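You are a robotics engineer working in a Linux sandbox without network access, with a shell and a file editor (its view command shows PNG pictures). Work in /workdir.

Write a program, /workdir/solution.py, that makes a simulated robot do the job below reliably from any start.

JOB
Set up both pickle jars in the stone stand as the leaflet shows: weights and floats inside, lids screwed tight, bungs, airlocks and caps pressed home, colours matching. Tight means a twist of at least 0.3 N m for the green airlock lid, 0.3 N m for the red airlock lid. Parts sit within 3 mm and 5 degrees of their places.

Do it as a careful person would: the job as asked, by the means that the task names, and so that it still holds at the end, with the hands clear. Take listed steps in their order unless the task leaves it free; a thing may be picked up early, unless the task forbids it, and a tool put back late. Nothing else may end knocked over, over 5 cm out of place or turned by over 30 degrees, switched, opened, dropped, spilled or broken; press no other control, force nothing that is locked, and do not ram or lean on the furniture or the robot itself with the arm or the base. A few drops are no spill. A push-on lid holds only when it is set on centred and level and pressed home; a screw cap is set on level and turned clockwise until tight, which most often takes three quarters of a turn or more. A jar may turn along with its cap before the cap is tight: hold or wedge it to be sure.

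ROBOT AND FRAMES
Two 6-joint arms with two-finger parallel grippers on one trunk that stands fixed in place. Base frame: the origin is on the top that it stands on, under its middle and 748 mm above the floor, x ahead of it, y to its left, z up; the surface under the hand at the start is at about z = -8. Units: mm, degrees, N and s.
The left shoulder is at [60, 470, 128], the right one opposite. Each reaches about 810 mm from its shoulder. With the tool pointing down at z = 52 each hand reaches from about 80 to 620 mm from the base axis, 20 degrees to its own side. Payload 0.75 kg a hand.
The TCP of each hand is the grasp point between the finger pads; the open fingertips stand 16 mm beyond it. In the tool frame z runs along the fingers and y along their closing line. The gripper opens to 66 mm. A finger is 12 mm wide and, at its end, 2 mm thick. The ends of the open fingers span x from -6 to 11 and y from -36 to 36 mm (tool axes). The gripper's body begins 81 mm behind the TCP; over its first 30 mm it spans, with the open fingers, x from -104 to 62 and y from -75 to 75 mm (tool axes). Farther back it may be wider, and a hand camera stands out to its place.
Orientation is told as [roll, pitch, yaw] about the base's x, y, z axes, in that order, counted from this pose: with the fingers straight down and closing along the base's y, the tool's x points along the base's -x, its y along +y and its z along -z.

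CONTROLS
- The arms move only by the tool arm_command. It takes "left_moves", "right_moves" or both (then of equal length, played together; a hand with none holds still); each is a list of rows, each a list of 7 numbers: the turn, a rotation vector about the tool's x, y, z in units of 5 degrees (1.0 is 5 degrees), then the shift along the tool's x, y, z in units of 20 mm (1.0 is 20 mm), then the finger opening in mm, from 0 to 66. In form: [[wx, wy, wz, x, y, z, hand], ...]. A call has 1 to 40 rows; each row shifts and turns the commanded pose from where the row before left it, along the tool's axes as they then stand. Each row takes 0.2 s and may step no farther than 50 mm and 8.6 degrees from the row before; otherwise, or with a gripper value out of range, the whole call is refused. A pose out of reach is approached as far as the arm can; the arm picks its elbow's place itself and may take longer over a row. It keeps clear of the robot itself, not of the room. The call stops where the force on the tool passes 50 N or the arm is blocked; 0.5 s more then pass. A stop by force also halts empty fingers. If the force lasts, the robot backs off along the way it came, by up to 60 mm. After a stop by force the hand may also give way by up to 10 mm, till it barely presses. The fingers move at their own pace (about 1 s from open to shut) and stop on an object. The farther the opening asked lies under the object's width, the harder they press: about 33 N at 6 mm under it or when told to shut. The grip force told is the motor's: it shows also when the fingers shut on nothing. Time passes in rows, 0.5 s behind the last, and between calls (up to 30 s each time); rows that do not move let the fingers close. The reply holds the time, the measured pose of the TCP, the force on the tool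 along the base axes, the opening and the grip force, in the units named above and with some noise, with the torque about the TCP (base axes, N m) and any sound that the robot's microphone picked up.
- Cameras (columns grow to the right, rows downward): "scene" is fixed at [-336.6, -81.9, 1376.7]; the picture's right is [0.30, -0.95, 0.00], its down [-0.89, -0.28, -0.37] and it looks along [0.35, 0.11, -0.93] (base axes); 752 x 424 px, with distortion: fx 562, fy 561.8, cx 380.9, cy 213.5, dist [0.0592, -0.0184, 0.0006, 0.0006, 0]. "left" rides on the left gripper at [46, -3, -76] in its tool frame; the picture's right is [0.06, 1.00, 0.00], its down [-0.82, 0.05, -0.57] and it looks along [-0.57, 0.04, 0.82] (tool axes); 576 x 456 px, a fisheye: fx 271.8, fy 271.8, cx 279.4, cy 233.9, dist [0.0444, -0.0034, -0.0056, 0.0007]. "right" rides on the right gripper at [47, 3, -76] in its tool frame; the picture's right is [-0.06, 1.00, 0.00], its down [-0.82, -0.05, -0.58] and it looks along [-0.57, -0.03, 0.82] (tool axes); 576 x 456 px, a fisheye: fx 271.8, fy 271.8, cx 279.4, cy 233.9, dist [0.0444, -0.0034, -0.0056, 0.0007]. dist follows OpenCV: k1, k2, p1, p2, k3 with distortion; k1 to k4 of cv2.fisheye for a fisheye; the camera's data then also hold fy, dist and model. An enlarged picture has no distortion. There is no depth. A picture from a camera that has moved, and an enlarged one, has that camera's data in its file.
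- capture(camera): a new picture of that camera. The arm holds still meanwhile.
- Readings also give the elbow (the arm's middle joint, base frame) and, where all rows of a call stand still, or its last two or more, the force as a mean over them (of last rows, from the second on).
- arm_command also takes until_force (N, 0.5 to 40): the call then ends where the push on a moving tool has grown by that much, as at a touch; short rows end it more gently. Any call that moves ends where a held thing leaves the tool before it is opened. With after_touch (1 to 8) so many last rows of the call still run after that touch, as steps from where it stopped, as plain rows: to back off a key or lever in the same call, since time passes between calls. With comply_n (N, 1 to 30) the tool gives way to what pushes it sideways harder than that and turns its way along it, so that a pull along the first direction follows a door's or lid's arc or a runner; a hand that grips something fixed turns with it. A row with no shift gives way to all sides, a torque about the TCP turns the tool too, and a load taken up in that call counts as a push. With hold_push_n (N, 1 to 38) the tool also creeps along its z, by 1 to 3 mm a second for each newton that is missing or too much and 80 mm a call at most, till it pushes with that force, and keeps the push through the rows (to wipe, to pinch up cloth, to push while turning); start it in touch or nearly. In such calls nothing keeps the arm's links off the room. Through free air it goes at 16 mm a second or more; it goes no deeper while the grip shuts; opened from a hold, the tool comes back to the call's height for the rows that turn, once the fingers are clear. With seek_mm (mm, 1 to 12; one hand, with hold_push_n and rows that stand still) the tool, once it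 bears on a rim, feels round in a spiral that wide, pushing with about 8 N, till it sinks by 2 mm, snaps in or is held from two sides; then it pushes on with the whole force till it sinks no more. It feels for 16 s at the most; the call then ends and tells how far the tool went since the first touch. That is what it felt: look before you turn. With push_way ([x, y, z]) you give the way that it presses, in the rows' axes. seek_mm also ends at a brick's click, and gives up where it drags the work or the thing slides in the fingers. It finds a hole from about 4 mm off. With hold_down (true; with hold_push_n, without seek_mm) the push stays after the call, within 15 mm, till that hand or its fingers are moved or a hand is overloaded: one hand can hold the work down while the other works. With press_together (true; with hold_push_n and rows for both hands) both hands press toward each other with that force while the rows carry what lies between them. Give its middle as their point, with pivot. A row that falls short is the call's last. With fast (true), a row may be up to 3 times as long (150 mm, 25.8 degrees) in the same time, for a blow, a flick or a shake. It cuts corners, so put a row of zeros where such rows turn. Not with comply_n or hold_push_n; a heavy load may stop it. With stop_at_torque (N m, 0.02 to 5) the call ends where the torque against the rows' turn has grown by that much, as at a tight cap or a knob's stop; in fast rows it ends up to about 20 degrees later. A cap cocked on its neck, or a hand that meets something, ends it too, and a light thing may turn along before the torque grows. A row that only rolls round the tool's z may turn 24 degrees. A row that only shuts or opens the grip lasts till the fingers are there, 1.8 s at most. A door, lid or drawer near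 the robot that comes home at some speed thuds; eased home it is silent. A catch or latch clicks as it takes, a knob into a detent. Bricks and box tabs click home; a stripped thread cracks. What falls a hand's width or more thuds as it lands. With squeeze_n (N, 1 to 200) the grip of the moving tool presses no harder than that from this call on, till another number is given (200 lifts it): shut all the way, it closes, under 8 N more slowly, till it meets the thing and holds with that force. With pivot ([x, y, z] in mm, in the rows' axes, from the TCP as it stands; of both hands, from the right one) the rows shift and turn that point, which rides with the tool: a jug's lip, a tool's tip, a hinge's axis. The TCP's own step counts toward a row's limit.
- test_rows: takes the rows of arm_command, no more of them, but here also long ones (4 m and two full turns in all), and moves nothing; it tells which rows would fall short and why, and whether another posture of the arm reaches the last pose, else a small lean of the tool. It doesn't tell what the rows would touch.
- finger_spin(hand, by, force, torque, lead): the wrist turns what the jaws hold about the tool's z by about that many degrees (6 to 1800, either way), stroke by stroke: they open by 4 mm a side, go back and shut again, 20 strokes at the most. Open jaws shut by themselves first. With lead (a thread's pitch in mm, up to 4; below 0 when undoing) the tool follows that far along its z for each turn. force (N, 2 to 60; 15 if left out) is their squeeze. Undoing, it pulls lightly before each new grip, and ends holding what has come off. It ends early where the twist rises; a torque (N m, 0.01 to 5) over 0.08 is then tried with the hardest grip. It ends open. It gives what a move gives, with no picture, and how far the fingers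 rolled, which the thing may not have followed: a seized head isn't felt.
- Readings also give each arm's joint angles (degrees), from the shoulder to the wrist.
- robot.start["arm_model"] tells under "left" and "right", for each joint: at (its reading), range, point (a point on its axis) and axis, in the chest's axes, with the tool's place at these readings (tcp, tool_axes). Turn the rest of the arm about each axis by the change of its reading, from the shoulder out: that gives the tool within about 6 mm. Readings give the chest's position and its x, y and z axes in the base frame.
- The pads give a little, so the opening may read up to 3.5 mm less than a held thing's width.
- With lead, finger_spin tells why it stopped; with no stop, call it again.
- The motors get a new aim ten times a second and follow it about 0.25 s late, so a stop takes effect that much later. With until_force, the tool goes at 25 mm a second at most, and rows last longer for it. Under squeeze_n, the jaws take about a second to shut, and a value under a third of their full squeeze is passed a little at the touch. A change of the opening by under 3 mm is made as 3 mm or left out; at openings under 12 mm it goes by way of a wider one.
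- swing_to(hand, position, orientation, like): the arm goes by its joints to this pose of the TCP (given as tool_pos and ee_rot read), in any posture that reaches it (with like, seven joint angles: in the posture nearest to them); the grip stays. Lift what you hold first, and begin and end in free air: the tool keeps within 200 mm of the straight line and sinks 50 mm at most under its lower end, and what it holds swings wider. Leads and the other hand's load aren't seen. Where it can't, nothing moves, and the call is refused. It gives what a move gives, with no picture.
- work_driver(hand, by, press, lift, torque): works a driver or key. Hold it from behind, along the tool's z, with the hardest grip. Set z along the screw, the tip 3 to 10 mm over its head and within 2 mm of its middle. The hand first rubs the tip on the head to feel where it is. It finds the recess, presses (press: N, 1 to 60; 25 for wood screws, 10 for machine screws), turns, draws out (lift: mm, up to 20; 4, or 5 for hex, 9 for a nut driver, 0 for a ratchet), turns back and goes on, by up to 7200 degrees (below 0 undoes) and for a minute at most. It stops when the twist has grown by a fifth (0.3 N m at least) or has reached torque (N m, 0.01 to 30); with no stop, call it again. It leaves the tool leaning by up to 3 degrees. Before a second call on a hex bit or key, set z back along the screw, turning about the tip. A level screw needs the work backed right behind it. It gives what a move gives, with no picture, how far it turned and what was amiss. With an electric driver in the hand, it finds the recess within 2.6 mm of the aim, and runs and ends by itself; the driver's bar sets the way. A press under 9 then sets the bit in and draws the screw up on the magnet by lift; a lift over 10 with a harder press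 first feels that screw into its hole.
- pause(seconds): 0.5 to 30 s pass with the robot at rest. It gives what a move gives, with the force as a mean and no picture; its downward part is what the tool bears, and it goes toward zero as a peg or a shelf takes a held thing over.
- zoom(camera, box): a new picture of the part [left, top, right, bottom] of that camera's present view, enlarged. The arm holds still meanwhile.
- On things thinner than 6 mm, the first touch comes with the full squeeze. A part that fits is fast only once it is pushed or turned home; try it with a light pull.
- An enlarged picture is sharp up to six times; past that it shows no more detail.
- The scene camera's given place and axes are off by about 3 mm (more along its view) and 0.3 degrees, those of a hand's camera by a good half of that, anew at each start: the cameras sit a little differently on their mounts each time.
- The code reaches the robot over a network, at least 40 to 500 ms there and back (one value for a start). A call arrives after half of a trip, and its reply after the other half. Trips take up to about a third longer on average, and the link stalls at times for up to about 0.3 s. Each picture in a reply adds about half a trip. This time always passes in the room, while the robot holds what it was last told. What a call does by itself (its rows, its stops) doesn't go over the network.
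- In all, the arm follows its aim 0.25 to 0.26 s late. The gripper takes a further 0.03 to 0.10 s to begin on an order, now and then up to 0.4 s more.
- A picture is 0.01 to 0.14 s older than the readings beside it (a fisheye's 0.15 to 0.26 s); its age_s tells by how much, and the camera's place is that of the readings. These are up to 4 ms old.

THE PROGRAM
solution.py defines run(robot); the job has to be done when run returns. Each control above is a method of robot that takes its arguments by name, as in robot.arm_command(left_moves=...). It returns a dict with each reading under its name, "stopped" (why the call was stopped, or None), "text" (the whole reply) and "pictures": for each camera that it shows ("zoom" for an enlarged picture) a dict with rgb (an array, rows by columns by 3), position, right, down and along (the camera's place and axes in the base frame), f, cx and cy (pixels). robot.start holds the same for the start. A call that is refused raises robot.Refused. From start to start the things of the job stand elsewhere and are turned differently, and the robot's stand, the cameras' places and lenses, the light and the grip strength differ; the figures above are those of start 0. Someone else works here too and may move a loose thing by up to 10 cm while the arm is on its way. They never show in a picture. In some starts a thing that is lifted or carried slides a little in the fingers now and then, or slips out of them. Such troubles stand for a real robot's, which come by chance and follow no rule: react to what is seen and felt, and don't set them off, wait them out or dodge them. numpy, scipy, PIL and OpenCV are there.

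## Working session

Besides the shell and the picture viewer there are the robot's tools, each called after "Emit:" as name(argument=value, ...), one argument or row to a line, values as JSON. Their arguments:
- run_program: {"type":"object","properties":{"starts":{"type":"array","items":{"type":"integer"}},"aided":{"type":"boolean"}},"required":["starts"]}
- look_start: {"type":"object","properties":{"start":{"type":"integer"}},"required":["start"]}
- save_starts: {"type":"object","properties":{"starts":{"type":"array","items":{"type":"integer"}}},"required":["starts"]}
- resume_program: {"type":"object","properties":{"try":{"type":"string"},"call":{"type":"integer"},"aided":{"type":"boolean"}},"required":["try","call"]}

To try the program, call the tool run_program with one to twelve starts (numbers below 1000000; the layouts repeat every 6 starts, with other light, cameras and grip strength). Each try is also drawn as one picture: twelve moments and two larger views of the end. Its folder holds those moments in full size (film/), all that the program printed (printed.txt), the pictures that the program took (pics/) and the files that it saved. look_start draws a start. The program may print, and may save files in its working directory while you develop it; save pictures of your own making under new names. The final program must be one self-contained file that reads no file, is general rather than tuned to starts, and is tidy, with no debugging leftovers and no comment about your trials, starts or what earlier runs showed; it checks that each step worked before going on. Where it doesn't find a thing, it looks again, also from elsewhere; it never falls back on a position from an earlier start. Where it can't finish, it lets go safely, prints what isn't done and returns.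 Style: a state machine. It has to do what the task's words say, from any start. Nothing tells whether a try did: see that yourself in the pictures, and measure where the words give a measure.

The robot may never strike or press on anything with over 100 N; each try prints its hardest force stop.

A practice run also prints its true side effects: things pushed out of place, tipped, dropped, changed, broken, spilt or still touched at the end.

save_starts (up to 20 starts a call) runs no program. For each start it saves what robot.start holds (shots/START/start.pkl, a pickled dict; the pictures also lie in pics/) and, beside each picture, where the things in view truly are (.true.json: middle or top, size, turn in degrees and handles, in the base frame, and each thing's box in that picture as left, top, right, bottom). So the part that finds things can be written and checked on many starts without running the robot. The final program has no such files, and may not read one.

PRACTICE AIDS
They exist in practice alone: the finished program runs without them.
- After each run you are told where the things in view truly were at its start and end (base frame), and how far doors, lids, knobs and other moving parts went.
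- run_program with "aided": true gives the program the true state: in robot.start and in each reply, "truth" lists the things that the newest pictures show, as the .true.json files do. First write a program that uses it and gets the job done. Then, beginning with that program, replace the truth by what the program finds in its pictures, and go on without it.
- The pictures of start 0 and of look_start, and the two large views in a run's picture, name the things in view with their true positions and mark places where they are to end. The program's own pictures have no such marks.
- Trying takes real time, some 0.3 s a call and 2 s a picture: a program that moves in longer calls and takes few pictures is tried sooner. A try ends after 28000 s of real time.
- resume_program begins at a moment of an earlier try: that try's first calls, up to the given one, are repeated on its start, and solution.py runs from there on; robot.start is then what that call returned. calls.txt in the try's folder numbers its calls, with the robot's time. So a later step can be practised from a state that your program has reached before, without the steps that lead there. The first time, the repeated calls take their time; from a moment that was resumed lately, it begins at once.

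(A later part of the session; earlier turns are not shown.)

```bash
cd /workdir && cat src/a_head.py src/b_vision.py
```

```text
"""Sets up two pickle jars in the stone stand, as the leaflet shows.

The arms' readings are off by millimetres and degrees, so all aiming is done with the hand
cameras. The known edges of every part are fitted to each picture, and one Kalman filter
turns these fits into the places of the parts and the errors of both arms. A state machine
then takes each part through find, pick, carry, fit and check, in the leaflet's order.

Units are mm, degrees (radians inside the filter), N and s. Poses are 4 x 4 matrices.
"""
import functools
import itertools

import cv2
import numpy as np
from scipy.spatial import ConvexHull
from scipy.spatial.transform import Rotation, Slerp

DEG = np.pi / 180


# ---------------------------------------------------------------------------- poses

def frame(position=(0, 0, 0), turn=(0, 0, 0)):
    """The pose with this position and rotation vector."""
    pose = np.eye(4)
    pose[:3, :3] = cv2.Rodrigues(np.asarray(turn, float))[0]
    pose[:3, 3] = position
    return pose


def nudge(twist):
    """The pose for a shift (first three numbers) and a turn (last three)."""
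    return frame(twist[:3], twist[3:])


def inverse(pose):
    out = np.eye(4)
    out[:3, :3] = pose[:3, :3].T
    out[:3, 3] = -pose[:3, 3] @ pose[:3, :3]
    return out


def between(a, b):
    """The twist, in a's axes, that nudges pose a to pose b."""
    step = inverse(a) @ b
    return np.r_[step[:3, 3], Rotation.from_matrix(step[:3, :3]).as_rotvec()]


def carry(pose, points):
    return np.asarray(points, float) @ pose[:3, :3].T + pose[:3, 3]


def upright(position, yaw=0.0):
    return frame(position, (0, 0, yaw * DEG))


DOWN = frame(turn=(0, np.pi, 0))


def pointing_down(position, yaw):
    return upright(position, yaw) @ DOWN


def yaw_of(pose):
    return np.arctan2(-pose[0, 1], pose[1, 1]) / DEG


def tilt_of(pose):
    return np.arccos(min(abs(pose[2, 2]), 1)) / DEG


def lifted(pose, height):
    return frame((0, 0, height)) @ pose


def wrap(angle, period=360):
    return (angle + period / 2) % period - period / 2


def unit(vectors):
    return vectors / (np.linalg.norm(vectors, axis=-1, keepdims=True) + 1e-12)


def slopes(pose_of, x, indices):
    """How pose_of(x) moves, as a twist in its own axes, with each of these entries of x."""
    back = inverse(pose_of(x))
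    out = np.zeros((6, len(x)))
    for i in indices:
        moved = x.copy()
        moved[i] += 1e-5
        step = back @ pose_of(moved)
        out[:, i] = np.r_[step[:3, 3], step[2, 1], step[0, 2], step[1, 0]] / 1e-5
    return out


# ---------------------------------------------------------------------------- pictures

class View:
    """One picture of a hand camera, with its lens and the arm's joint angles."""

    def __init__(self, picture, arm, joints):
        self.arm, self.joints = arm, joints
        self.focal = np.array([picture['f'], picture.get('fy', picture['f'])])
        self.centre = np.array([picture['cx'], picture['cy']])
        self.fisheye = picture['dist'] if picture.get('model') == 'fisheye' else None
        self.size = np.array(picture['rgb'].shape[1::-1])
        self.rgb = cv2.GaussianBlur(picture['rgb'].astype(np.float32), (0, 0), 0.8)
        self._tensors = {}

    def project(self, points):
        """Pixels of points given in the camera's frame."""
        across, depth = points[..., :2], points[..., 2:]
        if self.fisheye is None:
            return across / np.maximum(depth, 1e-3) * self.focal + self.centre
        radius = np.linalg.norm(across, axis=-1, keepdims=True) + 1e-9
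        angle = np.minimum(np.arctan2(radius, depth), 1.3)
        bent = angle * np.polyval([*self.fisheye[::-1], 1], angle ** 2)
        return across * bent / radius * self.focal + self.centre

    def flow(self, pose, points):
        """Pixel motion (n x 2 x 6) of a thing's points for a twist of the thing."""
        here = self.project(carry(pose, points))
        shift = np.stack([self.project(carry(pose, points + 0.01 * axis)) - here
                          for axis in np.eye(3)], -1) / 0.01
        return np.concatenate([shift, np.cross(points[:, None], shift)], -1)

    def shows(self, pixels, margin=4):
        inside = np.all((pixels > margin) & (pixels < self.size - 1 - margin), axis=-1)
        if self.fisheye is not None:
            inside &= np.linalg.norm(pixels - self.centre, axis=-1) < 1.03 * self.focal[0]
        return inside

    def sample(self, pixels):
        """Colours at a two-dimensional array of pixels."""
        return cv2.remap(self.rgb, pixels.astype(np.float32), None, cv2.INTER_CUBIC,
                         borderMode=cv2.BORDER_REPLICATE)

    def nearest(self, image, pixels):
        index = np.clip(np.rint(pixels), 0, self.size - 1).astype(np.int32)
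        return image[index[..., 1], index[..., 0]]

    def edgeness(self, pixels, normals, faint, blur=1):
        """From 0 to 1: how clearly an edge with this normal runs through each pixel."""
        if blur not in self._tensors:
            image = cv2.GaussianBlur(self.rgb, (0, 0), 0.7 * blur)
            gx, gy = (cv2.Sobel(image, -1, *order, scale=blur ** 0.5 / 8)
                      for order in ((1, 0), (0, 1)))
            self._tensors[blur] = np.dstack([(a * b).sum(2)
                                             for a, b in ((gx, gx), (gx, gy), (gy, gy))])
        xx, xy, yy = np.moveaxis(self.nearest(self._tensors[blur], pixels), -1, 0)
        nx, ny = np.moveaxis(normals.astype(np.float32), -1, 0)
        across = xx * nx * nx + 2 * xy * nx * ny + yy * ny * ny
        excess = np.maximum(np.sqrt(abs(across)) - 2 * np.sqrt(abs(xx + yy - across)), 0)
        return excess / (excess + faint)

    def edge_offsets(self, pixels, normals, reach, faint):
        """Distance along each normal to the likeliest edge, and that edge's weight."""
        steps = np.arange(-reach - 1, reach + 1.01, 0.5)
        line = pixels[:, None] + steps[:, None] * normals[:, None]
        side = (normals[:, ::-1] * (1, -1))[:, None]
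        profile = sum(self.sample(line + k * side) for k in (-2, 0, 2)) / 3
        slope = np.linalg.norm(profile[:, 2:] - profile[:, :-2], axis=2)
        before, here, after = slope[:, :-2], slope[:, 1:-1], slope[:, 2:]
        merit = np.sqrt(here) * np.exp(-(steps[2:-2] / reach) ** 2)
        merit[(here < before) | (here <= after)] = 0
        best = np.arange(len(pixels)), merit.argmax(1)
        bend = np.minimum(before[best] - 2 * here[best] + after[best], -1e-6)
        offsets = steps[2:-2][best[1]] + np.clip((before - after)[best] / bend / 4, -0.5, 0.5)
        clarity = self.edgeness(pixels + offsets[:, None] * normals, normals, faint)
        return offsets, clarity * (merit[best] > 0)


def tint(rgb):
    """Logarithms of red and of blue over green."""
    logs = np.log(np.maximum(rgb, 0) + 8)
    return logs[..., 0] - logs[..., 1], logs[..., 2] - logs[..., 1]


def has_colour(rgb, colour):
    red, blue = tint(rgb)
    if colour == 'green':
        return (red < -0.25) & (blue < -0.15)
    if colour == 'red':
        return (red > 0.5) & (blue > -0.33 * red)
    if colour == 'tomato':
        return (red < -0.05) & (blue < -0.6)
    if colour == 'pepper':
        return red > 0.75
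    return (abs(red) < 0.25) & (blue > -0.36) & (rgb[..., 1] > 60)


# ---------------------------------------------------------------------------- shapes

def circle(radius, count=96):
    angles = np.arange(count) * 2 * np.pi / count
    return radius * np.c_[np.cos(angles), np.sin(angles)]


def rounded_square(half, corner):
    arc = circle(corner, 40)
    return arc + (half - corner) * np.sign(arc + 1e-6 * arc[:, ::-1] * (-1, 1))


def loop(outline, height):
    points = np.c_[outline, np.full(len(outline), height)]
    return np.vstack([points, points[:1]])


def rectangle(middle, half_x, half_y, height):
    """Four lines that stop short of the corners."""
    corners = loop(np.array([(1, 1), (-1, 1), (-1, -1), (1, -1)]) * (half_x, half_y)
                   + (middle, 0), height)
    return [np.array([a + 4 * unit(b - a), b - 4 * unit(b - a)])
            for a, b in zip(corners, corners[1:])]


class Shape:
    """What a thing looks like, about the middle of its foot.

    lines: sharp edges; walls: (outline, low, high), seen by their silhouettes;
    tubes: (inner radius, outer radius, low, high) and hull: what hides other things;
    face: points that show its colour; faint: the contrast to expect of its edges.
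    """

    def __init__(self, lines, walls=(), tubes=(), hull=None, face=(), faint=3.0, clear=False):
        self.lines, self.walls, self.tubes = lines, walls, tubes
        self.planes = None if hull is None else ConvexHull(hull).equations
        self.face, self.faint, self.clear = np.array(face, float), faint, clear
        corners = np.vstack(lines)
        self.height = corners[:, 2].max()
        self.radius = np.linalg.norm(corners[:, :2], axis=1).max()

    def edges(self, eye, spacing):
        """Points on the edges as seen from eye, their directions and their lines' numbers."""
        lines = list(self.lines)
        for outline, low, high in self.walls:
            rays = outline - eye[:2]
            if np.linalg.norm(eye[:2]) > 1.1 * np.linalg.norm(outline, axis=1).max():
                bearing = (rays @ (eye[1], -eye[0])) / (rays @ -eye[:2])
                lines += [np.array([(*outline[k], low + 1), (*outline[k], high - 1)])
                          for k in (bearing.argmin(), bearing.argmax())]
        points, ways, numbers = [], [], []
        for number, line in enumerate(lines):
            along = np.r_[0, np.linalg.norm(np.diff(line, axis=0), axis=1).cumsum()]
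            count = int(np.clip(along[-1] / spacing, 2, 64))
            marks = (np.arange(count) + 0.5) / count * along[-1]
            behind, ahead = (np.stack([np.interp(marks + d, along, c) for c in line.T], 1)
                             for d in (-0.3, 0.3))
            points.append((behind + ahead) / 2)
            ways.append(unit(ahead - behind))
            numbers += [number] * count
        return np.vstack(points), np.vstack(ways), np.array(numbers)

    def hides(self, points, eye, margin):
        """Whether the thing, grown by margin, lies between eye and each point."""
        rays = eye - points
        hidden = np.zeros(len(points), bool)
        for inner, outer, low, high in self.tubes:
            ends = (np.array([[low - margin], [high + margin]]) - points[:, 2]) / (rays[:, 2] + 1e-9)
            first, last = np.clip(np.sort(ends, axis=0), 0, 1)
            closest = -(points * rays)[:, :2].sum(1) / ((rays[:, :2] ** 2).sum(1) + 1e-9)
            near, a, b = (np.linalg.norm((points + t[:, None] * rays)[:, :2], axis=1)
                          for t in (np.clip(closest, first, last), first, last))
            hidden |= (last > first) & (near < outer + margin) & (np.maximum(a, b) > inner - margin)
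        if self.planes is not None:
            outside = points @ self.planes[:, :3].T + self.planes[:, 3] - margin
            rate = rays @ self.planes[:, :3].T + 1e-9
            first = np.where(rate < 0, -outside / rate, 0).max(1)
            hidden |= np.where(rate > 0, -outside / rate, 1).min(1) > np.maximum(first, 0)
        return hidden


def turned_shape(rings, tubes, face, **looks):
    """A round thing: rings are (radius, height), and so is the face."""
    return Shape([loop(circle(r), z) for r, z in rings],
                 [(circle(outer), low, high) for _, outer, low, high in tubes if high - low > 6],
                 tubes, face=loop(circle(face[0], 12), face[1])[:-1], **looks)


POCKET_PITCH, POCKET_FLOOR, STAND_HEIGHT, BOARD = 52, 10, 34, 10
JAR_BODY = rounded_square(29, 11)

SHAPES = {
    'stand': Shape(
        rectangle(0, 97.7, 45.5, STAND_HEIGHT) + rectangle(POCKET_PITCH, 30.8, 30.8, STAND_HEIGHT)
        + rectangle(-POCKET_PITCH, 30.8, 30.8, STAND_HEIGHT),
        hull=list(itertools.product((-97, 97), (-45, 45), (0, STAND_HEIGHT))),
        face=[(x, y, STAND_HEIGHT) for x in (-90, -45, 0, 45, 90) for y in (-38, 38)]),
    'jar': Shape(
        [loop(circle(24.7), 132), loop(circle(22), 132), loop(JAR_BODY, 105)],
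        [(JAR_BODY, 25, 105)], [(0, 31, 0, 104)],
        face=[(x, y, z) for x in (-11, 11) for y in (-11, 11) for z in (40, 65, 90)],
        faint=1.2, clear=True),
    'weight': turned_shape([(19, 11.3), (5, 26)], [(0, 19, 0, 11.3), (0, 6.5, 11.3, 24.5)],
                           (13, 11.3), faint=2.0),
    'lid': turned_shape([(29, 18), (29, 0), (14, 22), (9.4, 22)],
                        [(9.4, 29, 0, 18), (9.4, 14, 18, 22)], (22, 18)),
    'bung': turned_shape([(12.5, 19), (4.75, 17.9)], [(4.75, 12.5, 9, 19)], (9, 19)),
    'airlock': turned_shape([(16.5, 73), (14.1, 73), (16.5, 20), (3.4, 64)],
                            [(14.1, 16.5, 20, 73)], (1.5, 64), faint=2.0),
    'float': turned_shape([(9, 34), (11, 32), (11, 0)], [(0, 11, 0, 32)], (5, 34), faint=2.0),
    'cap': turned_shape([(17.5, 12), (19.5, 10), (19.5, 0)], [(0, 19.5, 0, 10)], (11, 12)),
}

# One finger in the tool's axes; y counts outward from the plane of its tip.
FINGER_EDGES = np.array([[(8, 0, 15.8), (0, -0.1, 15.9)], [(-0.6, -0.2, 13.7), (-18.9, 4.2, -43.4)],
                         [(10, 0.8, 14.3), (17.2, 9.7, -16.4)]])
FINGER_HULL = np.array([(9.5, 0, 16), (-0.5, 0, 16), (9.5, 2, 16), (-0.5, 2, 16), (-26, 6.4, -60),
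                        (18, 4, -30), (20.5, 15.9, -30), (22, 45, -55), (-24, 45, -60)])
FINGERS = {side: Shape(FINGER_EDGES * (1, side, 1), hull=FINGER_HULL * (1, side, 1))
           for side in (-1, 1)}
OPEN_JAWS = Shape([(line + (0, 33, 0)) * (1, side, 1) for side in (-1, 1) for line in FINGER_EDGES])
POST = turned_shape([(50, 80)], [(0, 50, -10, 80), (0, 32, 80, 900)], (40, 80))


# ---------------------------------------------------------------------------- fitting

class Fit:
    """Fits the edges of a shape to a picture.

    pose is where the shape is expected in the camera's frame, spread the covariance of a
    twist from there, and screens are the (shape, pose) of whatever may hide it.
    """

    def __init__(self, view, shape, pose, spread, screens):
        self.view, self.shape, self.expected, self.screens = view, shape, pose, screens
        self.spread = spread + np.diag([0.1 ** 2] * 3 + [(0.15 * DEG) ** 2] * 3)
        self.twist, self.support = np.zeros(6), 0.0
        self.pixel = np.linalg.norm(pose[:3, 3]) / view.focal[0]
        self.choose_points()

    @property
    def pose(self):
        return self.expected @ nudge(self.twist)

    def in_sight(self, points):
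        seen = carry(self.pose, points)
        visible = self.view.shows(self.view.project(seen))
        for shape, pose in self.screens:
            back = inverse(pose)
            visible &= ~shape.hides(carry(back, seen), back[:3, 3], 0.5 + 2 * self.pixel)
        return visible

    def choose_points(self):
        eye = inverse(self.pose)[:3, 3]
        points, ways, numbers = self.shape.edges(eye, 4 * self.pixel)
        open_to_eye = self.shape.clear | ~self.shape.hides(points, eye, -0.3)
        keep = open_to_eye & self.in_sight(points)
        self.points, self.ways, self.numbers = points[keep], ways[keep], numbers[keep]
        self.share = keep.sum() / max(open_to_eye.sum(), 1) if keep.sum() >= 12 else 0.0

    def linearise(self):
        self.pixels = self.view.project(carry(self.pose, self.points))
        self.flow = self.view.flow(self.pose, self.points)
        self.normals = unit(np.einsum('nij,nj->ni', self.flow[..., :3], self.ways))[:, ::-1] * (1, -1)
        self.gain = np.einsum('ni,nij->nj', self.normals, self.flow)

    def scan(self):
        """Tries a grid of twists, coarse to fine, along the ways that change the picture most."""
        self.linearise()
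        root = np.linalg.cholesky(self.spread)
        power, ways = np.linalg.eigh(root.T @ self.gain.T @ self.gain @ root / len(self.points))
        sigma = np.sqrt(np.maximum(power, 1e-9))
        reach, middles = 3.5 * sigma, [np.zeros(6)]
        thin = slice(None, None, len(self.points) // 120 + 1)
        flow = (self.flow[thin] @ root @ ways / sigma).astype(np.float32)
        while reach.max() > 1.5:
            step = 1.0
            while np.prod(2 * np.floor(reach / step) + 1) * len(middles) > 12000:
                step *= 1.25
            axes = [np.arange(-n, n + 1) * step for n in np.floor(reach / step)]
            grid = np.stack(np.meshgrid(*axes), -1).reshape(-1, 6)
            grid = np.vstack([grid + middle for middle in middles])
            pixels = self.pixels[thin] + np.einsum('nij,gj->gni', flow, grid.astype(np.float32))
            score = self.view.edgeness(pixels, self.normals[thin], self.shape.faint,
                                       int(np.ceil(step / 1.6))).mean(1)
            score -= 0.004 * ((grid / sigma) ** 2).sum(1)
            middles = grid[np.argsort(-score)[:1 if step == 1 else 12]]
            reach = np.minimum(reach, step)
        self.twist = root @ ways @ (middles[0] / sigma)

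    def refine(self, reach):
        """Moves the edges onto the picture's; each line may lie a little off as a whole."""
        self.linearise()
        offsets, weights = self.view.edge_offsets(self.pixels, self.normals, reach, self.shape.faint)
        design = np.c_[self.gain, self.numbers[:, None] == np.unique(self.numbers)]
        wanted = offsets + self.gain @ self.twist
        stiffness = np.eye(design.shape[1]) / (0.25 ** 2 + (0.12 / self.pixel) ** 2)
        stiffness[:6, :6] = np.linalg.inv(self.spread)
        left = offsets
        for _ in range(4):
            agreement = weights / (1 + (left / (0.4 * reach)) ** 2) ** 2
            weighted = design.T * agreement / 0.6 ** 2
            normal = weighted @ design + stiffness
            solution = np.linalg.solve(normal, weighted @ wanted)
            left = wanted - design @ solution
        self.twist, self.remaining = solution[:6], np.linalg.inv(normal)[:6, :6]
        self.support = np.mean(np.minimum(2 * weights, 1) * (abs(left) < 0.9))
        self.surprise = np.sqrt(self.twist @ stiffness[:6, :6] @ self.twist)

    def run(self):
        """Returns the fit itself, or None where too little of the shape is in sight."""
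        for stage in (self.scan, *(functools.partial(self.refine, r) for r in (3.5, 2.5, 2))):
            if self.share < 0.2:
                return None
            stage()
            self.choose_points()
        return self

    def colour_share(self, colour):
        face = self.shape.face[self.in_sight(self.shape.face)]
        colours = self.view.nearest(self.view.rgb, self.view.project(carry(self.pose, face)))
        return has_colour(colours, colour).mean() if len(face) else 1.0
```

```bash
cd /workdir && cat src/c_world.py src/d_arm.py
```

```text
# ---------------------------------------------------------------------------- estimation

def variances(shift, rise, tilt, turn):
    """Covariance of a twist: sideways and upward in mm, tilt and turn in degrees."""
    return np.diag(np.square([shift, shift, rise, tilt * DEG, tilt * DEG, turn * DEG]))


class Belief:
    """Mean and covariance of everything that is estimated."""

    def __init__(self):
        self.x, self.cov = np.zeros(0), np.zeros((0, 0))

    def add(self, sigmas):
        indices = np.arange(len(sigmas)) + len(self.x)
        self.x = np.r_[self.x, np.zeros(len(sigmas))]
        self.cov = np.pad(self.cov, (0, len(sigmas)))
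        self.cov[indices, indices] = np.square(sigmas)
        return indices

    def replace(self, indices, rows, noise):
        """The errors of these entries become rows @ (all errors) plus noise."""
        cross = rows @ self.cov
        cross[:, indices] = cross @ rows.T + noise
        self.cov[indices], self.cov[:, indices] = cross, cross.T

    def absorb(self, pose_of, rows, fit):
        gain = self.cov @ rows.T @ np.linalg.inv(fit.spread)
        target = fit.expected @ nudge(rows @ gain @ fit.twist)
        self.x = self.x + gain @ fit.twist
        self.x += gain @ between(pose_of(self.x), target)
        self.cov -= gain @ (fit.spread - fit.remaining) @ gain.T
        self.cov = (self.cov + self.cov.T) / 2


class Linkage:
    """One arm's chain of joints, with the errors that its readings don't show."""

    JOINTS = [0, 1, 3, 4, 5, 6]
    OFFSET, GAIN, SAG = slice(0, 6), slice(6, 12), slice(12, 14)
    LINKS, LOCAL, MOUNT = slice(14, 44), slice(44, 50), slice(50, 56)
    LOCAL_NOISE = variances(0.9, 0.9, 0.2, 0.15)

    def __init__(self, start, side, belief):
        model, chest = start['arm_model'][side], np.array(start['chest position'])
        self.zero, self.limits, axes, points = (np.array(model[key], float)[self.JOINTS]
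                                                for key in ('at', 'range', 'axis', 'point'))
        self.zero, self.limits = self.zero * DEG, self.limits * DEG
        self.axes, self.points = unit(axes), points + chest
        self.tool_at_zero = frame(model['tcp'] + chest,
                                  Rotation.from_matrix(np.transpose(model['tool_axes'])).as_rotvec())
        self.lens = inverse(read_pose(start, side)) @ camera_pose(start['pictures'][side])
        self.belief, self.last_look = belief, self.zero
        self.indices = belief.add(np.r_[
            [3 * DEG] * 6, [1 * DEG] * 6, [1 * DEG] * 2, [4] * 3, [1 * DEG] * 3,
            ([1] * 3 + [0.3 * DEG] * 3) * 4, np.diag(self.LOCAL_NOISE) ** 0.5,
            [1.3, 1.3, 1.8], [0.2 * DEG] * 3])

    def chain(self, joints, x=None):
        """The pose of each joint's link and of the tool: as read, or with the errors in x."""
        error = np.zeros(len(self.indices)) if x is None else x[self.indices]
        angles = (joints - self.zero) * (1 + error[self.GAIN]) + error[self.OFFSET]
        angles[1:3] += error[self.SAG] * np.sin([joints[1], joints[1] + joints[2]])
        flaws = np.r_[error[self.LINKS], error[self.LOCAL]].reshape(6, 6)
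        pose, links, previous = np.eye(4), [], np.zeros(3)
        for axis, point, angle, flaw in zip(self.axes, self.points, angles, flaws):
            pose = pose @ frame(point - previous + flaw[:3], flaw[3:]) @ frame(turn=axis * angle)
            links.append(pose)
            previous = point
        return links, pose @ frame(-previous) @ self.tool_at_zero

    def tool(self, joints, x=None):
        return self.chain(joints, x)[1]

    def mount(self, x):
        return self.lens @ nudge(x[self.indices[self.MOUNT]])

    def solve(self, goal, joints, x=None, tip=None):
        """The joint angles near the given ones that put the tool at goal.

        With tip, a point of the tool, the wrist stays as it is and only that point is placed.
        """
        used, offset = (6, np.eye(4)) if tip is None else (3, frame(tip))
        for _ in range(25):
            links, tool = self.chain(joints, x)
            tool = tool @ offset
            miss = (between(tool, goal @ offset).reshape(2, 3) @ tool[:3, :3].T).ravel()
            axes = np.array([link[:3, :3] @ axis for link, axis in zip(links, self.axes)])
            levers = tool[:3, 3] - np.array([link[:3, 3] for link in links])
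            jacobian = np.c_[np.cross(axes, levers), axes].T
            step = np.pad(np.linalg.solve(jacobian[:used, :used], miss[:used]), (0, 6 - used))
            joints = joints + step * min(1, 0.5 / (abs(step).max() + 1e-12))
            if abs(step).max() < 1e-3:
                break
        return joints

    def forget(self, travel):
        """The local error fades, and a new one grows, as the arm travels this many mm."""
        kept, local = np.exp(-0.5 * (travel / 110) ** 2), self.indices[self.LOCAL]
        self.belief.x[local] *= kept
        self.belief.replace(local, kept * np.eye(len(self.belief.x))[local],
                            (1 - kept ** 2) * self.LOCAL_NOISE)

    def look_from(self, joints):
        self.forget(np.linalg.norm((joints - self.last_look) * (400, 400, 400, 200, 200, 0)))
        self.last_look = joints


def read_pose(reply, side):
    turn = Rotation.from_euler('xyz', reply[side + '_ee_rot'], degrees=True)
    return frame(reply[side + '_tool_pos'], turn.as_rotvec()) @ DOWN


def camera_pose(picture):
    axes = np.transpose([picture[key] for key in ('right', 'down', 'along')])
    return frame(picture['position'], Rotation.from_matrix(axes).as_rotvec())


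class Thing:
    """A part's estimated pose: in the room, or in the tool's frame while an arm holds it."""

    def __init__(self, belief, kind, colour=None):
        self.belief, self.kind, self.colour, self.shape = belief, kind, colour, SHAPES[kind]
        self.indices = belief.add(np.ones(6))
        self.anchor = self.holder = None
        self.covered = False

    def __str__(self):
        return f'{self.colour} {self.kind}' if self.colour else self.kind

    @property
    def looks(self):
        """The colour that its face shows."""
        if self.kind == 'jar':
            return {'green': 'tomato', 'red': 'pepper'}[self.colour]
        return 'pale' if self.kind in ('stand', 'weight', 'float') else self.colour

    def at(self, x):
        return self.anchor @ nudge(x[self.indices])

    @property
    def pose(self):
        return self.at(self.belief.x)

    def define(self, pose_of, noise, holder=None):
        """From now on the thing is at pose_of(state), give or take noise."""
        x = self.belief.x
        anchor, rows = pose_of(x), slopes(pose_of, x, range(len(x)))
        self.belief.replace(self.indices, rows, noise)
        self.anchor, self.holder = anchor, holder
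        x[self.indices] = 0

    def loosen(self, noise):
        self.belief.cov[np.ix_(self.indices, self.indices)] += noise


class World:
    """All that the robot knows of the room, and how pictures add to it."""

    def __init__(self):
        self.belief, self.things = Belief(), []
        self.table_index = self.belief.add([8])[0]

    def table(self, x):
        return x[self.table_index] - 8

    def new(self, kind, colour=None):
        self.things.append(Thing(self.belief, kind, colour))
        return self.things[-1]

    def camera(self, view, x):
        return view.arm.linkage.tool(view.joints, x) @ view.arm.linkage.mount(x)

    def in_camera(self, view, thing, x):
        if thing.holder is view.arm:
            return inverse(view.arm.linkage.mount(x)) @ thing.at(x)
        return inverse(self.camera(view, x)) @ thing.at(x)

    def in_view(self, view):
        return [t for t in self.things if t.anchor is not None and t.holder in (None, view.arm)]

    def finger(self, view, side, x):
        return inverse(view.arm.linkage.mount(x)) @ frame((0, side * view.arm.opening / 2, 0))

    def calibrate_mount(self, view):
        """Finds where the camera truly sits on the hand, from the outline of the open fingers."""
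        linkage = view.arm.linkage

        def jaws(x):
            return inverse(linkage.mount(x))

        rows = slopes(jaws, self.belief.x, linkage.indices[Linkage.MOUNT])
        fit = Fit(view, OPEN_JAWS, jaws(self.belief.x), rows @ self.belief.cov @ rows.T, []).run()
        if fit is not None and fit.support > 0.7:
            self.belief.absorb(jaws, rows, fit)

    def screens(self, view, thing):
        x = self.belief.x
        return ([(FINGERS[side], self.finger(view, side, x)) for side in FINGERS]
                + [(POST, inverse(self.camera(view, x)))]
                + [(other.shape, self.in_camera(view, other, x))
                   for other in self.in_view(view) if other is not thing])

    def match(self, view, thing, slack=0.0):
        """Fits the thing where it is expected, or up to about slack (a covariance) from there."""
        pose_of = functools.partial(self.in_camera, view, thing)
        rows = slopes(pose_of, self.belief.x, np.r_[view.arm.linkage.indices, thing.indices])
        spread = rows @ self.belief.cov @ rows.T + slack
        fit = Fit(view, thing.shape, pose_of(self.belief.x), spread, self.screens(view, thing))
        return pose_of, rows, fit.run()

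    def believable(self, thing, fit):
        return (fit.support > SUPPORT[thing.kind] and fit.surprise < 5.5
                and fit.colour_share(thing.looks) > 0.45)

    def observe(self, view, thing, slack=None):
        """True if the thing is there, False if it isn't, None if the picture can't tell."""
        pose_of, rows, fit = self.match(view, thing)
        if fit is not None and slack is not None and not self.believable(thing, fit):
            pose_of, rows, fit = self.match(view, thing, slack)
            if fit is not None and self.believable(thing, fit):
                thing.loosen(slack)
        if fit is None:
            return None
        if not self.believable(thing, fit):
            return False if fit.share > 0.45 else None
        self.belief.absorb(pose_of, rows, fit)
        return True

    def candidates(self, view, thing, middle, reach, level):
        """Places and yaws within reach of middle where the picture resembles the thing."""
        shape, back = thing.shape, inverse(self.camera(view, self.belief.x))
        ticks = np.arange(-reach, reach, 4.0 if thing.kind in ('stand', 'jar') else 2.0)
        grid = np.stack(np.meshgrid(ticks + middle[0], ticks + middle[1], level), -1).reshape(-1, 3)
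        grid = grid[view.shows(view.project(carry(back, grid + (0, 0, shape.height))), 8)]
        coloured = has_colour(view.rgb, thing.looks)
        points, ways, numbers = shape.edges(np.array([0, 0, 300.0]), shape.radius / 4)
        top = points[:, 2] > shape.height - 6
        found = []
        for yaw in range(0, 180, 5) if thing.kind == 'stand' else [0]:
            def pixels(places, local):
                return view.project(carry(back, places[:, None] + carry(upright((0, 0, 0), yaw), local)))
            share = view.nearest(coloured, pixels(grid, shape.face)).mean(1)
            places, score = grid[share > 0.6], share[share > 0.6]
            if thing.kind != 'jar':
                here = pixels(places, points[top])
                normals = unit(pixels(places, (points + ways)[top]) - here)[..., ::-1] * (1, -1)
                score = view.edgeness(here, normals, shape.faint, 1 + (thing.kind == 'stand')).mean(1)
            found.append(np.c_[places, np.full(len(places), yaw), score])
        found, chosen = np.vstack(found), []
        while len(found) and len(chosen) < 5:
            best = found[found[:, 4].argmax()]
            near = np.linalg.norm(found[:, :2] - best[:2], axis=1) < min(shape.radius, 25)
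            if thing.kind == 'jar':
                best = found[near & (found[:, 4] > best[4] - 0.01)].mean(0)
            chosen.append(best[:4])
            found = found[~near]
        return chosen

    def put_on_ray(self, view, thing, place, rest, doubt):
        """Stands the thing, rest above the table, where the picture shows this place."""
        height = thing.shape.height * (0.6 if thing.kind == 'jar' else 1)
        camera = self.camera(view, self.belief.x)
        sighted = inverse(camera) @ upright(place[:3] + (0, 0, height), place[3])

        def standing(x):
            camera = self.camera(view, x)
            eye, point = camera[:3, 3], (camera @ sighted)[:3, 3]
            level = self.table(x) + rest + height + x[thing.indices[2]]
            hit = eye + (point - eye) * (level - eye[2]) / (point[2] - eye[2])
            return upright(hit - (0, 0, height), yaw_of(camera @ sighted))

        self.belief.x[thing.indices] = 0
        self.belief.replace(thing.indices, np.zeros((6, len(self.belief.x))), np.eye(6) * doubt ** 2)
        shift, turn = {'jar': (4, 16), 'stand': (3, 3)}.get(thing.kind, (1.5, 1))
        thing.define(standing, variances(shift, 0.1, 1.5 if thing.kind == 'airlock' else 0.2, turn))

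    def find(self, view, thing, middle, reach, rest, doubt=0.3):
        """Searches the picture for the thing, standing rest (give or take doubt) over the table."""
        others = [t.pose[:2, 3] for t in self.in_view(view) if t is not thing and t.holder is None]
        rated = []
        for place in self.candidates(view, thing, middle, reach, self.table(self.belief.x) + rest):
            if all(np.linalg.norm(place[:2] - other) > 22 for other in others):
                self.put_on_ray(view, thing, place, rest, doubt)
                fit = self.match(view, thing)[2]
                if fit is not None and fit.share > 0.6 and self.believable(thing, fit):
                    rated.append((fit.support, len(rated), place))
        if rated:
            self.put_on_ray(view, thing, max(rated)[2], rest, doubt)
        if not (rated and self.observe(view, thing)):
            thing.anchor = None
        return thing.anchor is not None


SUPPORT = {'stand': 0.75, 'jar': 0.4, 'weight': 0.5, 'lid': 0.5, 'bung': 0.5, 'airlock': 0.4,
           'float': 0.45, 'cap': 0.5}


# ---------------------------------------------------------------------------- moving

class Arm:
    """Moves one hand to true poses, and takes pictures with its camera.

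    Friction makes each joint trail its aim. So the aim leads the wanted angle by that joint's
    play, in the way it is to turn, and by a bias that is measured after each free move.
    """

    def __init__(self, robot, side, world):
        self.robot, self.side, self.world = robot, side, world
        self.outward = 1 if side == 'left' else -1
        self.linkage = Linkage(robot.start, side, world.belief)
        self.read(robot.start)
        self.wide_view = View(robot.start['pictures'][side], self, self.joints)
        self.aim, self.grip = self.joints, 66
        self.bias, self.lead = np.zeros(6), np.zeros(6)
        self.play = np.array([0.2, 0.7, 0.4, 0.15, 0.2, 0.22]) * DEG

    def read(self, reply):
        rough = np.array(reply[self.side + '_joint angles'])[Linkage.JOINTS] * DEG
        self.joints = self.linkage.solve(read_pose(reply, self.side), rough)
        self.opening = reply[self.side + '_opening']
        self.force = np.array(reply.get(self.side + '_mean force', reply[self.side + '_contact_force']))
        self.torque = np.array(reply[self.side + '_ft_torque'])

    @property
    def pose(self):
        return self.linkage.tool(self.joints, self.world.belief.x)

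    def path(self, goal, speed, tip=None):
        """Joint angles, row by row, along the straight way to goal; it eases in and out."""
        start, x = self.pose, self.world.belief.x
        way = between(start, goal)
        length = max(np.linalg.norm(way[:3]), np.linalg.norm(way[3:]) / DEG * 6)
        count = int(np.ceil(1.2 * length / (speed * 0.2) + 0.5))
        joints = [self.joints]
        for t in np.arange(1, count + 1) / count:
            eased = t - 0.2 * np.sin(2 * np.pi * t) / (2 * np.pi)
            joints.append(self.linkage.solve(start @ nudge(way * eased), joints[-1], x, tip))
        return np.array(joints)

    def follow(self, path, touching=False, rest=1, **options):
        """Sends the joints along a path. Returns why the arm stopped early, or None."""
        excess = self.aim - self.joints - self.bias - self.lead
        moving = np.clip(abs(path[-1] - path[0]) / (0.05 * DEG) - 0.5, 0, 1)
        aims = [self.aim]
        for k in range(1, len(path)):
            lead = moving * np.sign(path[k] - path[k - 1]) * self.play
            lead[:3] += (1 - moving[:3]) * self.lead[:3]
            aims.append(path[k] + self.bias + lead + excess * (1 - k / (len(path) - 1)))
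        stopped = self.send(aims, rest, **options)
        if stopped:
            self.aim = self.joints + self.bias + lead
        if not touching:
            lead = np.clip(self.aim - self.joints - self.bias, -self.play, self.play)
            self.bias = self.aim - self.joints - lead
        self.lead = lead
        return stopped

    def send(self, aims, rest, **options):
        poses = [self.linkage.tool(aim) for aim in aims]
        steps = [between(a, b) for a, b in zip(poses, poses[1:])] + [np.zeros(6)] * rest
        rows = np.array([[*step[3:] / DEG / 5, *step[:3] / 20, self.grip] for step in steps])
        for first in range(0, len(rows), 40):
            reply = self.robot.arm_command(**{self.side + '_moves': rows[first:first + 40].tolist()},
                                           **options)
            if reply['stopped']:
                break
        self.read(reply)
        self.aim = aims[-1]
        return reply['stopped']

    def go(self, goal, speed=170, tip=None, **options):
        return self.follow(self.path(goal, speed, tip), **options)

    def set_grip(self, opening, **options):
        self.grip = opening
        self.send([self.aim], 1, **options)

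    def offset(self, goal, tip):
        return carry(goal, tip) - carry(self.pose, tip)

    def line_up(self, goal, tip, within=0.6, rise=1.5):
        """Brings a point of the tool to its place at goal. The wrist, which sticks and slips
        most, is left alone once it is nearly right."""
        for _ in range(7):
            off, askew = self.offset(goal, tip), between(self.pose, goal)[3:] / DEG
            if np.linalg.norm(askew[:2]) > 1 or abs(askew[2]) > 1.5:
                self.go(goal, 40)
            elif np.linalg.norm(off[:2]) > within or abs(off[2]) > rise:
                path = self.path(lifted(goal, -off[2] * (abs(off[2]) < 0.6 * rise)), 20, tip)
                wanted = path[-1] - path[0]
                reversing = (wanted * self.lead < 0) & (abs(wanted) > 0.08 * DEG)
                self.follow(path)
                short = np.clip((path[-1] - self.joints) * np.sign(wanted), -0.3 * DEG, 0.3 * DEG)
                self.play = np.maximum(self.play + 0.25 * reversing * short, 0.05 * DEG)
            else:
                break

    def picture(self, points=None):
        """The camera's whole view, or its part that shows these points of the room, enlarged."""
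        if points is None:
            picture = self.robot.capture(camera=self.side)['pictures'][self.side]
        else:
            camera = self.pose @ self.linkage.mount(self.world.belief.x)
            pixels = np.clip(self.wide_view.project(carry(inverse(camera), points)), 0, self.wide_view.size)
            half = np.clip(np.ptp(pixels, axis=0).max() / 2 + 8, 48, 170)
            middle = np.clip((pixels.min(0) + pixels.max(0)) / 2, half, self.wide_view.size - half)
            box = np.r_[middle - half, middle + half].astype(int).tolist()
            picture = self.robot.zoom(camera=self.side, box=box)['pictures']['zoom']
        joints = self.linkage.solve(camera_pose(picture) @ inverse(self.linkage.lens), self.joints)
        self.linkage.look_from(joints)
        return View(picture, self, joints)
```

```bash
cd /workdir && for f in my/build.sh my/devhead.py my/dv.py my/e4.py my/t.py my/col.py my/t2.py my/mont.py; do echo "=== $f"; cat $f; done; ls pics shots/1 shots/1/pics start0/pics runs/002_start1 runs/002_start1/*/ runs/007_start0; df -h . | tail -1; nproc; free -g
```

```text
=== my/build.sh
#!/bin/bash
# build.sh            -> final ;  build.sh devfile... -> dev build
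cd /workdir
if [ $# = 0 ]; then cat src/[a-z]_*.py > solution.py; else cat src/[a-z]_*.py my/devhead.py "$@" > solution.py; fi
python3 -m py_compile solution.py && rm -rf __pycache__
=== my/devhead.py

# ======== DEV ========
import pickle, time as _time, traceback
np.set_printoptions(suppress=True,linewidth=200,precision=2)
class Rec:
    def __init__(s,robot): s._r=robot; s.start=robot.start; s.Refused=robot.Refused; s.log=[('start',{},robot.start)]; s.n=0; s.last=robot.start; s.truth={}; s._t(robot.start)
    def _t(s,r):
        for t in r.get('truth') or []:
            if 'size' in t: s.truth[(t['name'],t['centre'][1]>0 if t['name'] in('pickle weight','airlock float') else None)]=t
    def __getattr__(s,name):
        if name.startswith('__'): raise AttributeError(name)
        def f(**kw):
            r=getattr(s._r,name)(**kw); s.n+=1; s._t(r)
            if 'clock' in r: s.last=r
            c=dict(r); c['pictures']={k:{a:b for a,b in p.items() if a!='rgb'} for k,p in r.get('pictures',{}).items()}
            s.log.append((name,kw,c)); return r
        return f
    def save(s): pickle.dump(s.log,open('log.pkl','wb'))
_F=None
def note(*a):
    global _F
    if _F is None: _F=open('notes.txt','w')
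    print(*a,file=_F,flush=True)
def run(robot):
    r=Rec(robot)
    try: main(r)
    except Exception: print(traceback.format_exc()[-1500:])
    finally: r.save()
=== my/dv.py
# offline helpers
import sys,pickle,glob,json,time
sys.path.insert(0,'/workdir/my')
exec(''.join(open(f).read() for f in sorted(glob.glob('/workdir/src/[a-c]_*.py'))))
np.set_printoptions(suppress=True,linewidth=200,precision=2)
class FakeArm:
    def __init__(s,start,side,w): s.linkage=Linkage(start,side,w.belief); s.opening=66; s.side=side
def oldrun(run):
    log=pickle.load(open(run+'/log.pkl','rb'))
    files=sorted(glob.glob(run+'/pics/*.png'),key=lambda f:int(f.split('/')[-1].split('_')[0]))
    files=[f for f in files if not f.split('/')[-1].startswith('000')]
    out=[]; last=log[0][2]; k=0
    for n,kw,r in log[1:]:
        if 'left_tool_pos' in r: last=r
        for c,p in r['pictures'].items():
            out.append((files[k],kw['camera'],p,last)); k+=1
    return log[0][2],out
def mkview(item,arms):
    f,h,p,last=item; p=dict(p,rgb=cv2.imread(f)[:,:,::-1].copy()); a=arms[h]; L=a.linkage; a.opening=last[h+'_opening']
    q=L.solve(camera_pose(p)@inverse(L.lens),np.array(last[h+'_joint angles'])[L.JOINTS]*DEG)
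    v=View(p,a,q); v.raw=p['rgb']; v.file=f; L.look_from(q); return v
def overlay(w,v,sc=1,things=None,hid=False):
    im=cv2.resize(np.clip(v.rgb[:,:,::-1],0,255).astype(np.uint8),None,fx=sc,fy=sc,interpolation=cv2.INTER_CUBIC)
    for t in things or w.in_view(v):
        f=Fit(v,t.shape,w.in_camera(v,t,w.belief.x),np.eye(6),w.screens(v,t))
        for u in v.project(carry(f.pose,f.points)): cv2.circle(im,tuple(((u+.5)*sc-.5).round().astype(int)),1,(255,0,255),-1)
    return im
def sheet(ims,cols,out='/workdir/my/m.png',size=None):
    if size: ims=[cv2.resize(i,None,fx=size/max(i.shape[:2]),fy=size/max(i.shape[:2]),interpolation=cv2.INTER_AREA) for i in ims]
    H=max(i.shape[0] for i in ims);W=max(i.shape[1] for i in ims); rows=(len(ims)+cols-1)//cols
    M=np.zeros((rows*H,cols*W,3),np.uint8)
    for k,im in enumerate(ims): M[k//cols*H:k//cols*H+im.shape[0],k%cols*W:k%cols*W+im.shape[1]]=im
    cv2.imwrite(out,M)
=== my/e4.py
def around(p,r,h=0): return np.array([p+np.array([a,b,c]) for a in(-r,r) for b in(-r,r) for c in(0,h)])
def main(robot):
    w=World(); arms=[Arm(robot,h,w) for h in('left','right')]
    def go(a,g,fine=False):
        st=a.go(g); tip=(2.5,0,20); o=a.offset(g,tip); n=robot.n
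        if fine:
            a.line_up(g,tip); o2=a.offset(g,tip); k=robot.n-n; a.go(lifted(g,-8),20,tip)
            note(a.side,o,k,o2,'down',a.offset(lifted(g,-8),tip),'play',a.play[:3]/DEG)
    for a in arms:
        p=a.pose; go(a,pointing_down((250,a.outward*400,280),0))
    for a in arms:
        s=a.outward; col='green' if s>0 else 'red'
        for x,y,z,yaw in((150,300,270,-90),(60,250,230,-65),(240,260,230,-115)):
            go(a,pointing_down((x,s*y,z),s*yaw)); a.picture(); a.picture(around(np.array([145,s*245,0]),130,60))
        go(a,pointing_down((170,s*90,230),-s*90),True); a.picture(); a.picture(around(np.array([170,0,0]),110,30))
        for n,z in ((('green tomato jar' if s>0 else 'red pepper jar',None),200),((col+' airlock',None),170),((col+' airlock cap',None),130),(('airlock float',s>0),130)):
            if n not in robot.truth: continue
            P=np.array(robot.truth[n]['centre'],float); P[2]=5
            go(a,pointing_down((P[0],P[1],z),-s*90),True); a.picture(); a.picture(around(P,55 if 'jar' in n[0] else 45,132 if 'jar' in n[0] else 60))
        a.picture(carry(a.pose,[(10,-45,17),(10,45,17),(-20,-45,-30),(-20,45,-30)]))
        go(a,pointing_down((200,s*330,260),-s*90))
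=== my/t.py
from dv import *
runs=['runs/007_start0']+sorted(glob.glob('runs/010_start*[13452]'))
def truth_of(run):
    T={}
    for n,kw,r in pickle.load(open(run+'/log.pkl','rb')):
        for t in r.get('truth') or []:
            if 'size' in t: T[(t['name'].split()[-1],t['centre'][1]>0 if 'stand' not in t['name'] else 0)]=t
    return T
for run in (runs if len(sys.argv)<2 else sys.argv[1:]):
    start,items=oldrun(run); T=truth_of(run)
    w=World(); arms={h:FakeArm(start,h,w) for h in('left','right')}
    for h in arms: w.calibrate_mount(View(start['pictures'][h],arms[h],None))
    stand=w.new('stand'); K={h:[w.new(k,c) for k in('lid','cap','bung','weight','float','airlock','jar')] for h,c in(('left','green'),('right','red'))}
    hist={}
    for i,it in enumerate(items):
        v=mkview(it,arms); h=it[1]; s=1 if h=='left' else -1
        for t in K[h]+[stand]:
            H=hist.setdefault((h,t.kind),[])
            if t.anchor is None:
                if 'zoom' not in it[0] and t is not stand or t is stand and K[h][0].anchor is None: continue
                r=w.find(v,t,(150,0) if t is stand else (150,s*250),170,0 if t is stand else BOARD+{'bung':1,'airlock':2}.get(t.kind,0))
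                H.append('F' if r else 'f')
            else:
                f=w.match(v,t)[2]; r=w.observe(v,t)
                if r is not None: H.append(str(min(9,int(f.support*10))) if r else f'({it[0][-13:-4].split("_")[0].strip("/s")}:{f.support:.2f},{f.surprise:.1f},c{f.colour_share(t.looks):.1f})')
    print(run)
    E=[(t,T[(t.kind,(h=='left'))]) for h in K for t in K[h] if t.anchor is not None]
    X=np.array([t.pose[:2,3] for t,_ in E]);Y=np.array([u['centre'][:2] for _,u in E],float)
    M,_=cv2.estimateAffinePartial2D(X,Y,ransacReprojThreshold=4)
    for (h,k),H in hist.items():
        t=stand if k=='stand' else [t for t in K[h] if t.kind==k][0]; u=T[(k,(h=='left') if k!='stand' else 0)]
        e=(M@np.r_[t.pose[:2,3],1]-u['centre'][:2]).round(1) if t.anchor is not None else None
        ye=f"yaw{wrap(yaw_of(t.pose)+np.arctan2(M[1,0],M[0,0])/DEG-u['yaw'],90):.1f}" if k in('jar','stand') and e is not None else ''
        if e is None or abs(e).max()>2 or '(' in ''.join(H) or 'f' in H or ye: print('  ',h[0],k,''.join(H),e,ye)
    pickle.dump((w,K,stand),open(run+'/w.pkl','wb'))
=== my/col.py
from dv import *
exec(open('my/t.py').read().split('for run in (')[0].split('\n',1)[1])
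# colour statistics with things placed by truth
C={}
for run in runs:
    start,items=oldrun(run); T=truth_of(run)
    w=World(); arms={h:FakeArm(start,h,w) for h in('left','right')}
    for h in arms: w.calibrate_mount(View(start['pictures'][h],arms[h],None))
    w.believable=lambda t,f:f.support>SUPPORT[t.kind]+.05 and f.surprise<5
    K={}
    for (k,left),u in T.items():
        if k in SHAPES:
            t=w.new(k,None if k=='stand' else 'green' if left else 'red'); K[k,left]=t; z=T['stand',0]['foot_top_z'][0]+{'stand':0,'bung':11,'airlock':12}.get(k,10)
            P=upright((*u['centre'][:2],z),u['yaw']); t.define(lambda x,P=P:P,variances(.4,.3,1.5 if k=='airlock' else .1,.4))
    V=[]
    for it in items[:70]:
        v=mkview(it,arms); left=it[1]=='left'
        for k in('lid','stand','cap','bung','weight','float','airlock','jar'):
            t=K[k,0 if k=='stand' else left]; f=w.match(v,t)[2]; ok=w.observe(v,t)
            if f is not None and (ok or k=='jar'):
                face=t.shape.face[f.in_sight(t.shape.face)]
                if len(face): C.setdefault(str(t),[]).append(np.median(v.nearest(v.rgb,v.project(carry(f.pose,face))),0))
                if k=='lid':
                    for nm,r in(('board',loop(circle(36,12),0)),):
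                        r=r[f.in_sight(r)]
                        if len(r): C.setdefault(nm,[]).append(np.median(v.nearest(v.rgb,v.project(carry(f.pose,r))),0))
                if k=='stand':
                    r=np.array([(x,y,0.) for x in(-90,0,90) for y in(-80,80)]); r=r[f.in_sight(r)]
                    if len(r): C.setdefault('table',[]).append(np.median(v.nearest(v.rgb,v.project(carry(f.pose,r))),0))
        V.append((it[0],w.camera(v,w.belief.x)))
    pickle.dump((V,{k:t.pose for k,t in K.items()}),open(run+'/cams.pkl','wb'))
    print(run,[round(tilt_of(K['airlock',l].pose),1) for l in(True,False)])
pickle.dump(C,open('my/col.pkl','wb'))
im=np.full((700,900,3),255,np.uint8)
for g in np.arange(-1,2,.5): cv2.line(im,(int(300+g*300),0),(int(300+g*300),700),(200,200,200)); cv2.line(im,(0,int(150-g*300+0)),(900,int(150-g*300)),(200,200,200)); cv2.line(im,(0,int(150+g*300)),(900,int(150+g*300)),(200,200,200))
for i,(k,c) in enumerate(sorted(C.items())):
    c=np.array(c); r,b=tint(c); print(k,len(c),'red',np.percentile(r,[0,5,50,95,100]),'blue',np.percentile(b,[0,5,50,95,100]),'G',np.percentile(c[:,1],[0,100]).round())
    for x,y,q in zip(r,b,c): cv2.putText(im,k.split()[-1][0].upper() if k in('board','table') else k.split()[-1][0],(int(297+x*300),int(153-y*300)),0,.35,tuple(int(a*.8) for a in q[::-1]))
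cv2.imwrite('my/m.png',im)
=== my/t2.py
from dv import *
runs=['runs/007_start0']+sorted(glob.glob('runs/010_start*[13452]'))
ims=[]
for run in runs:
    start,items=oldrun(run); V,K=pickle.load(open(run+'/cams.pkl','rb')); V=dict(V)
    for h in('left','right'):
        its=[it for it in items if it[1]==h and 'zoom' in it[0]]
        for it in (its[0],its[2],its[4]):
            p=dict(it[2],rgb=cv2.imread(it[0])[:,:,::-1].copy()); v=View(p,None,None); T=inverse(V[it[0]])@K['jar',h=='left']
            u=v.project(carry(T,np.vstack([loop(circle(36),0),loop(circle(36),132)]))); c=(u.min(0)+u.max(0))/2; r=np.ptp(u,axis=0).max()/2
            M=np.array([[110/r,0,110-c[0]*110/r],[0,110/r,110-c[1]*110/r]])
            ims.append(cv2.warpAffine(p['rgb'][:,:,::-1],M,(220,220),flags=cv2.INTER_CUBIC))
sheet(ims,6)
=== my/mont.py
import sys, cv2, numpy as np
# mont.py out cols scale files...
out,cols,scale=sys.argv[1],int(sys.argv[2]),float(sys.argv[3])
ims=[]
for f in sys.argv[4:]:
    im=cv2.imread(f); im=cv2.resize(im,None,fx=scale,fy=scale,interpolation=cv2.INTER_AREA if scale<1 else cv2.INTER_CUBIC)
    cv2.putText(im,f.split('/')[-1][:-4],(4,14),0,0.5,(0,255,255),1)
    ims.append(im)
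H=max(i.shape[0] for i in ims);W=max(i.shape[1] for i in ims)
rows=(len(ims)+cols-1)//cols
M=np.zeros((rows*H,cols*W,3),np.uint8)
for k,im in enumerate(ims): M[k//cols*H:k//cols*H+im.shape[0],k%cols*W:k%cols*W+im.shape[1]]=im
cv2.imwrite(out,M)
pics:

runs/002_start1:
pics

runs/002_start1/pics/:
000_scene.png

runs/007_start0:
calls.txt
cams.pkl
film.png
log.pkl
notes.txt
printed.txt
solution.py
w.pkl

shots/1:
pics
start.pkl

shots/1/pics:
000_left.json
000_left.png
000_left.true.json
000_right.json
000_right.png
000_right.true.json
000_scene.json
000_scene.png
000_scene.true.json

start0/pics:
000_left.json
000_left.png
000_right.json
000_right.png
000_scene.json
000_scene.png
/dev/vda        252G  1.5G   80G   2% /
2
               total        used        free      shared  buff/cache   available
Mem:               3           0           3           0           0           3
Swap:              0           0           0
```

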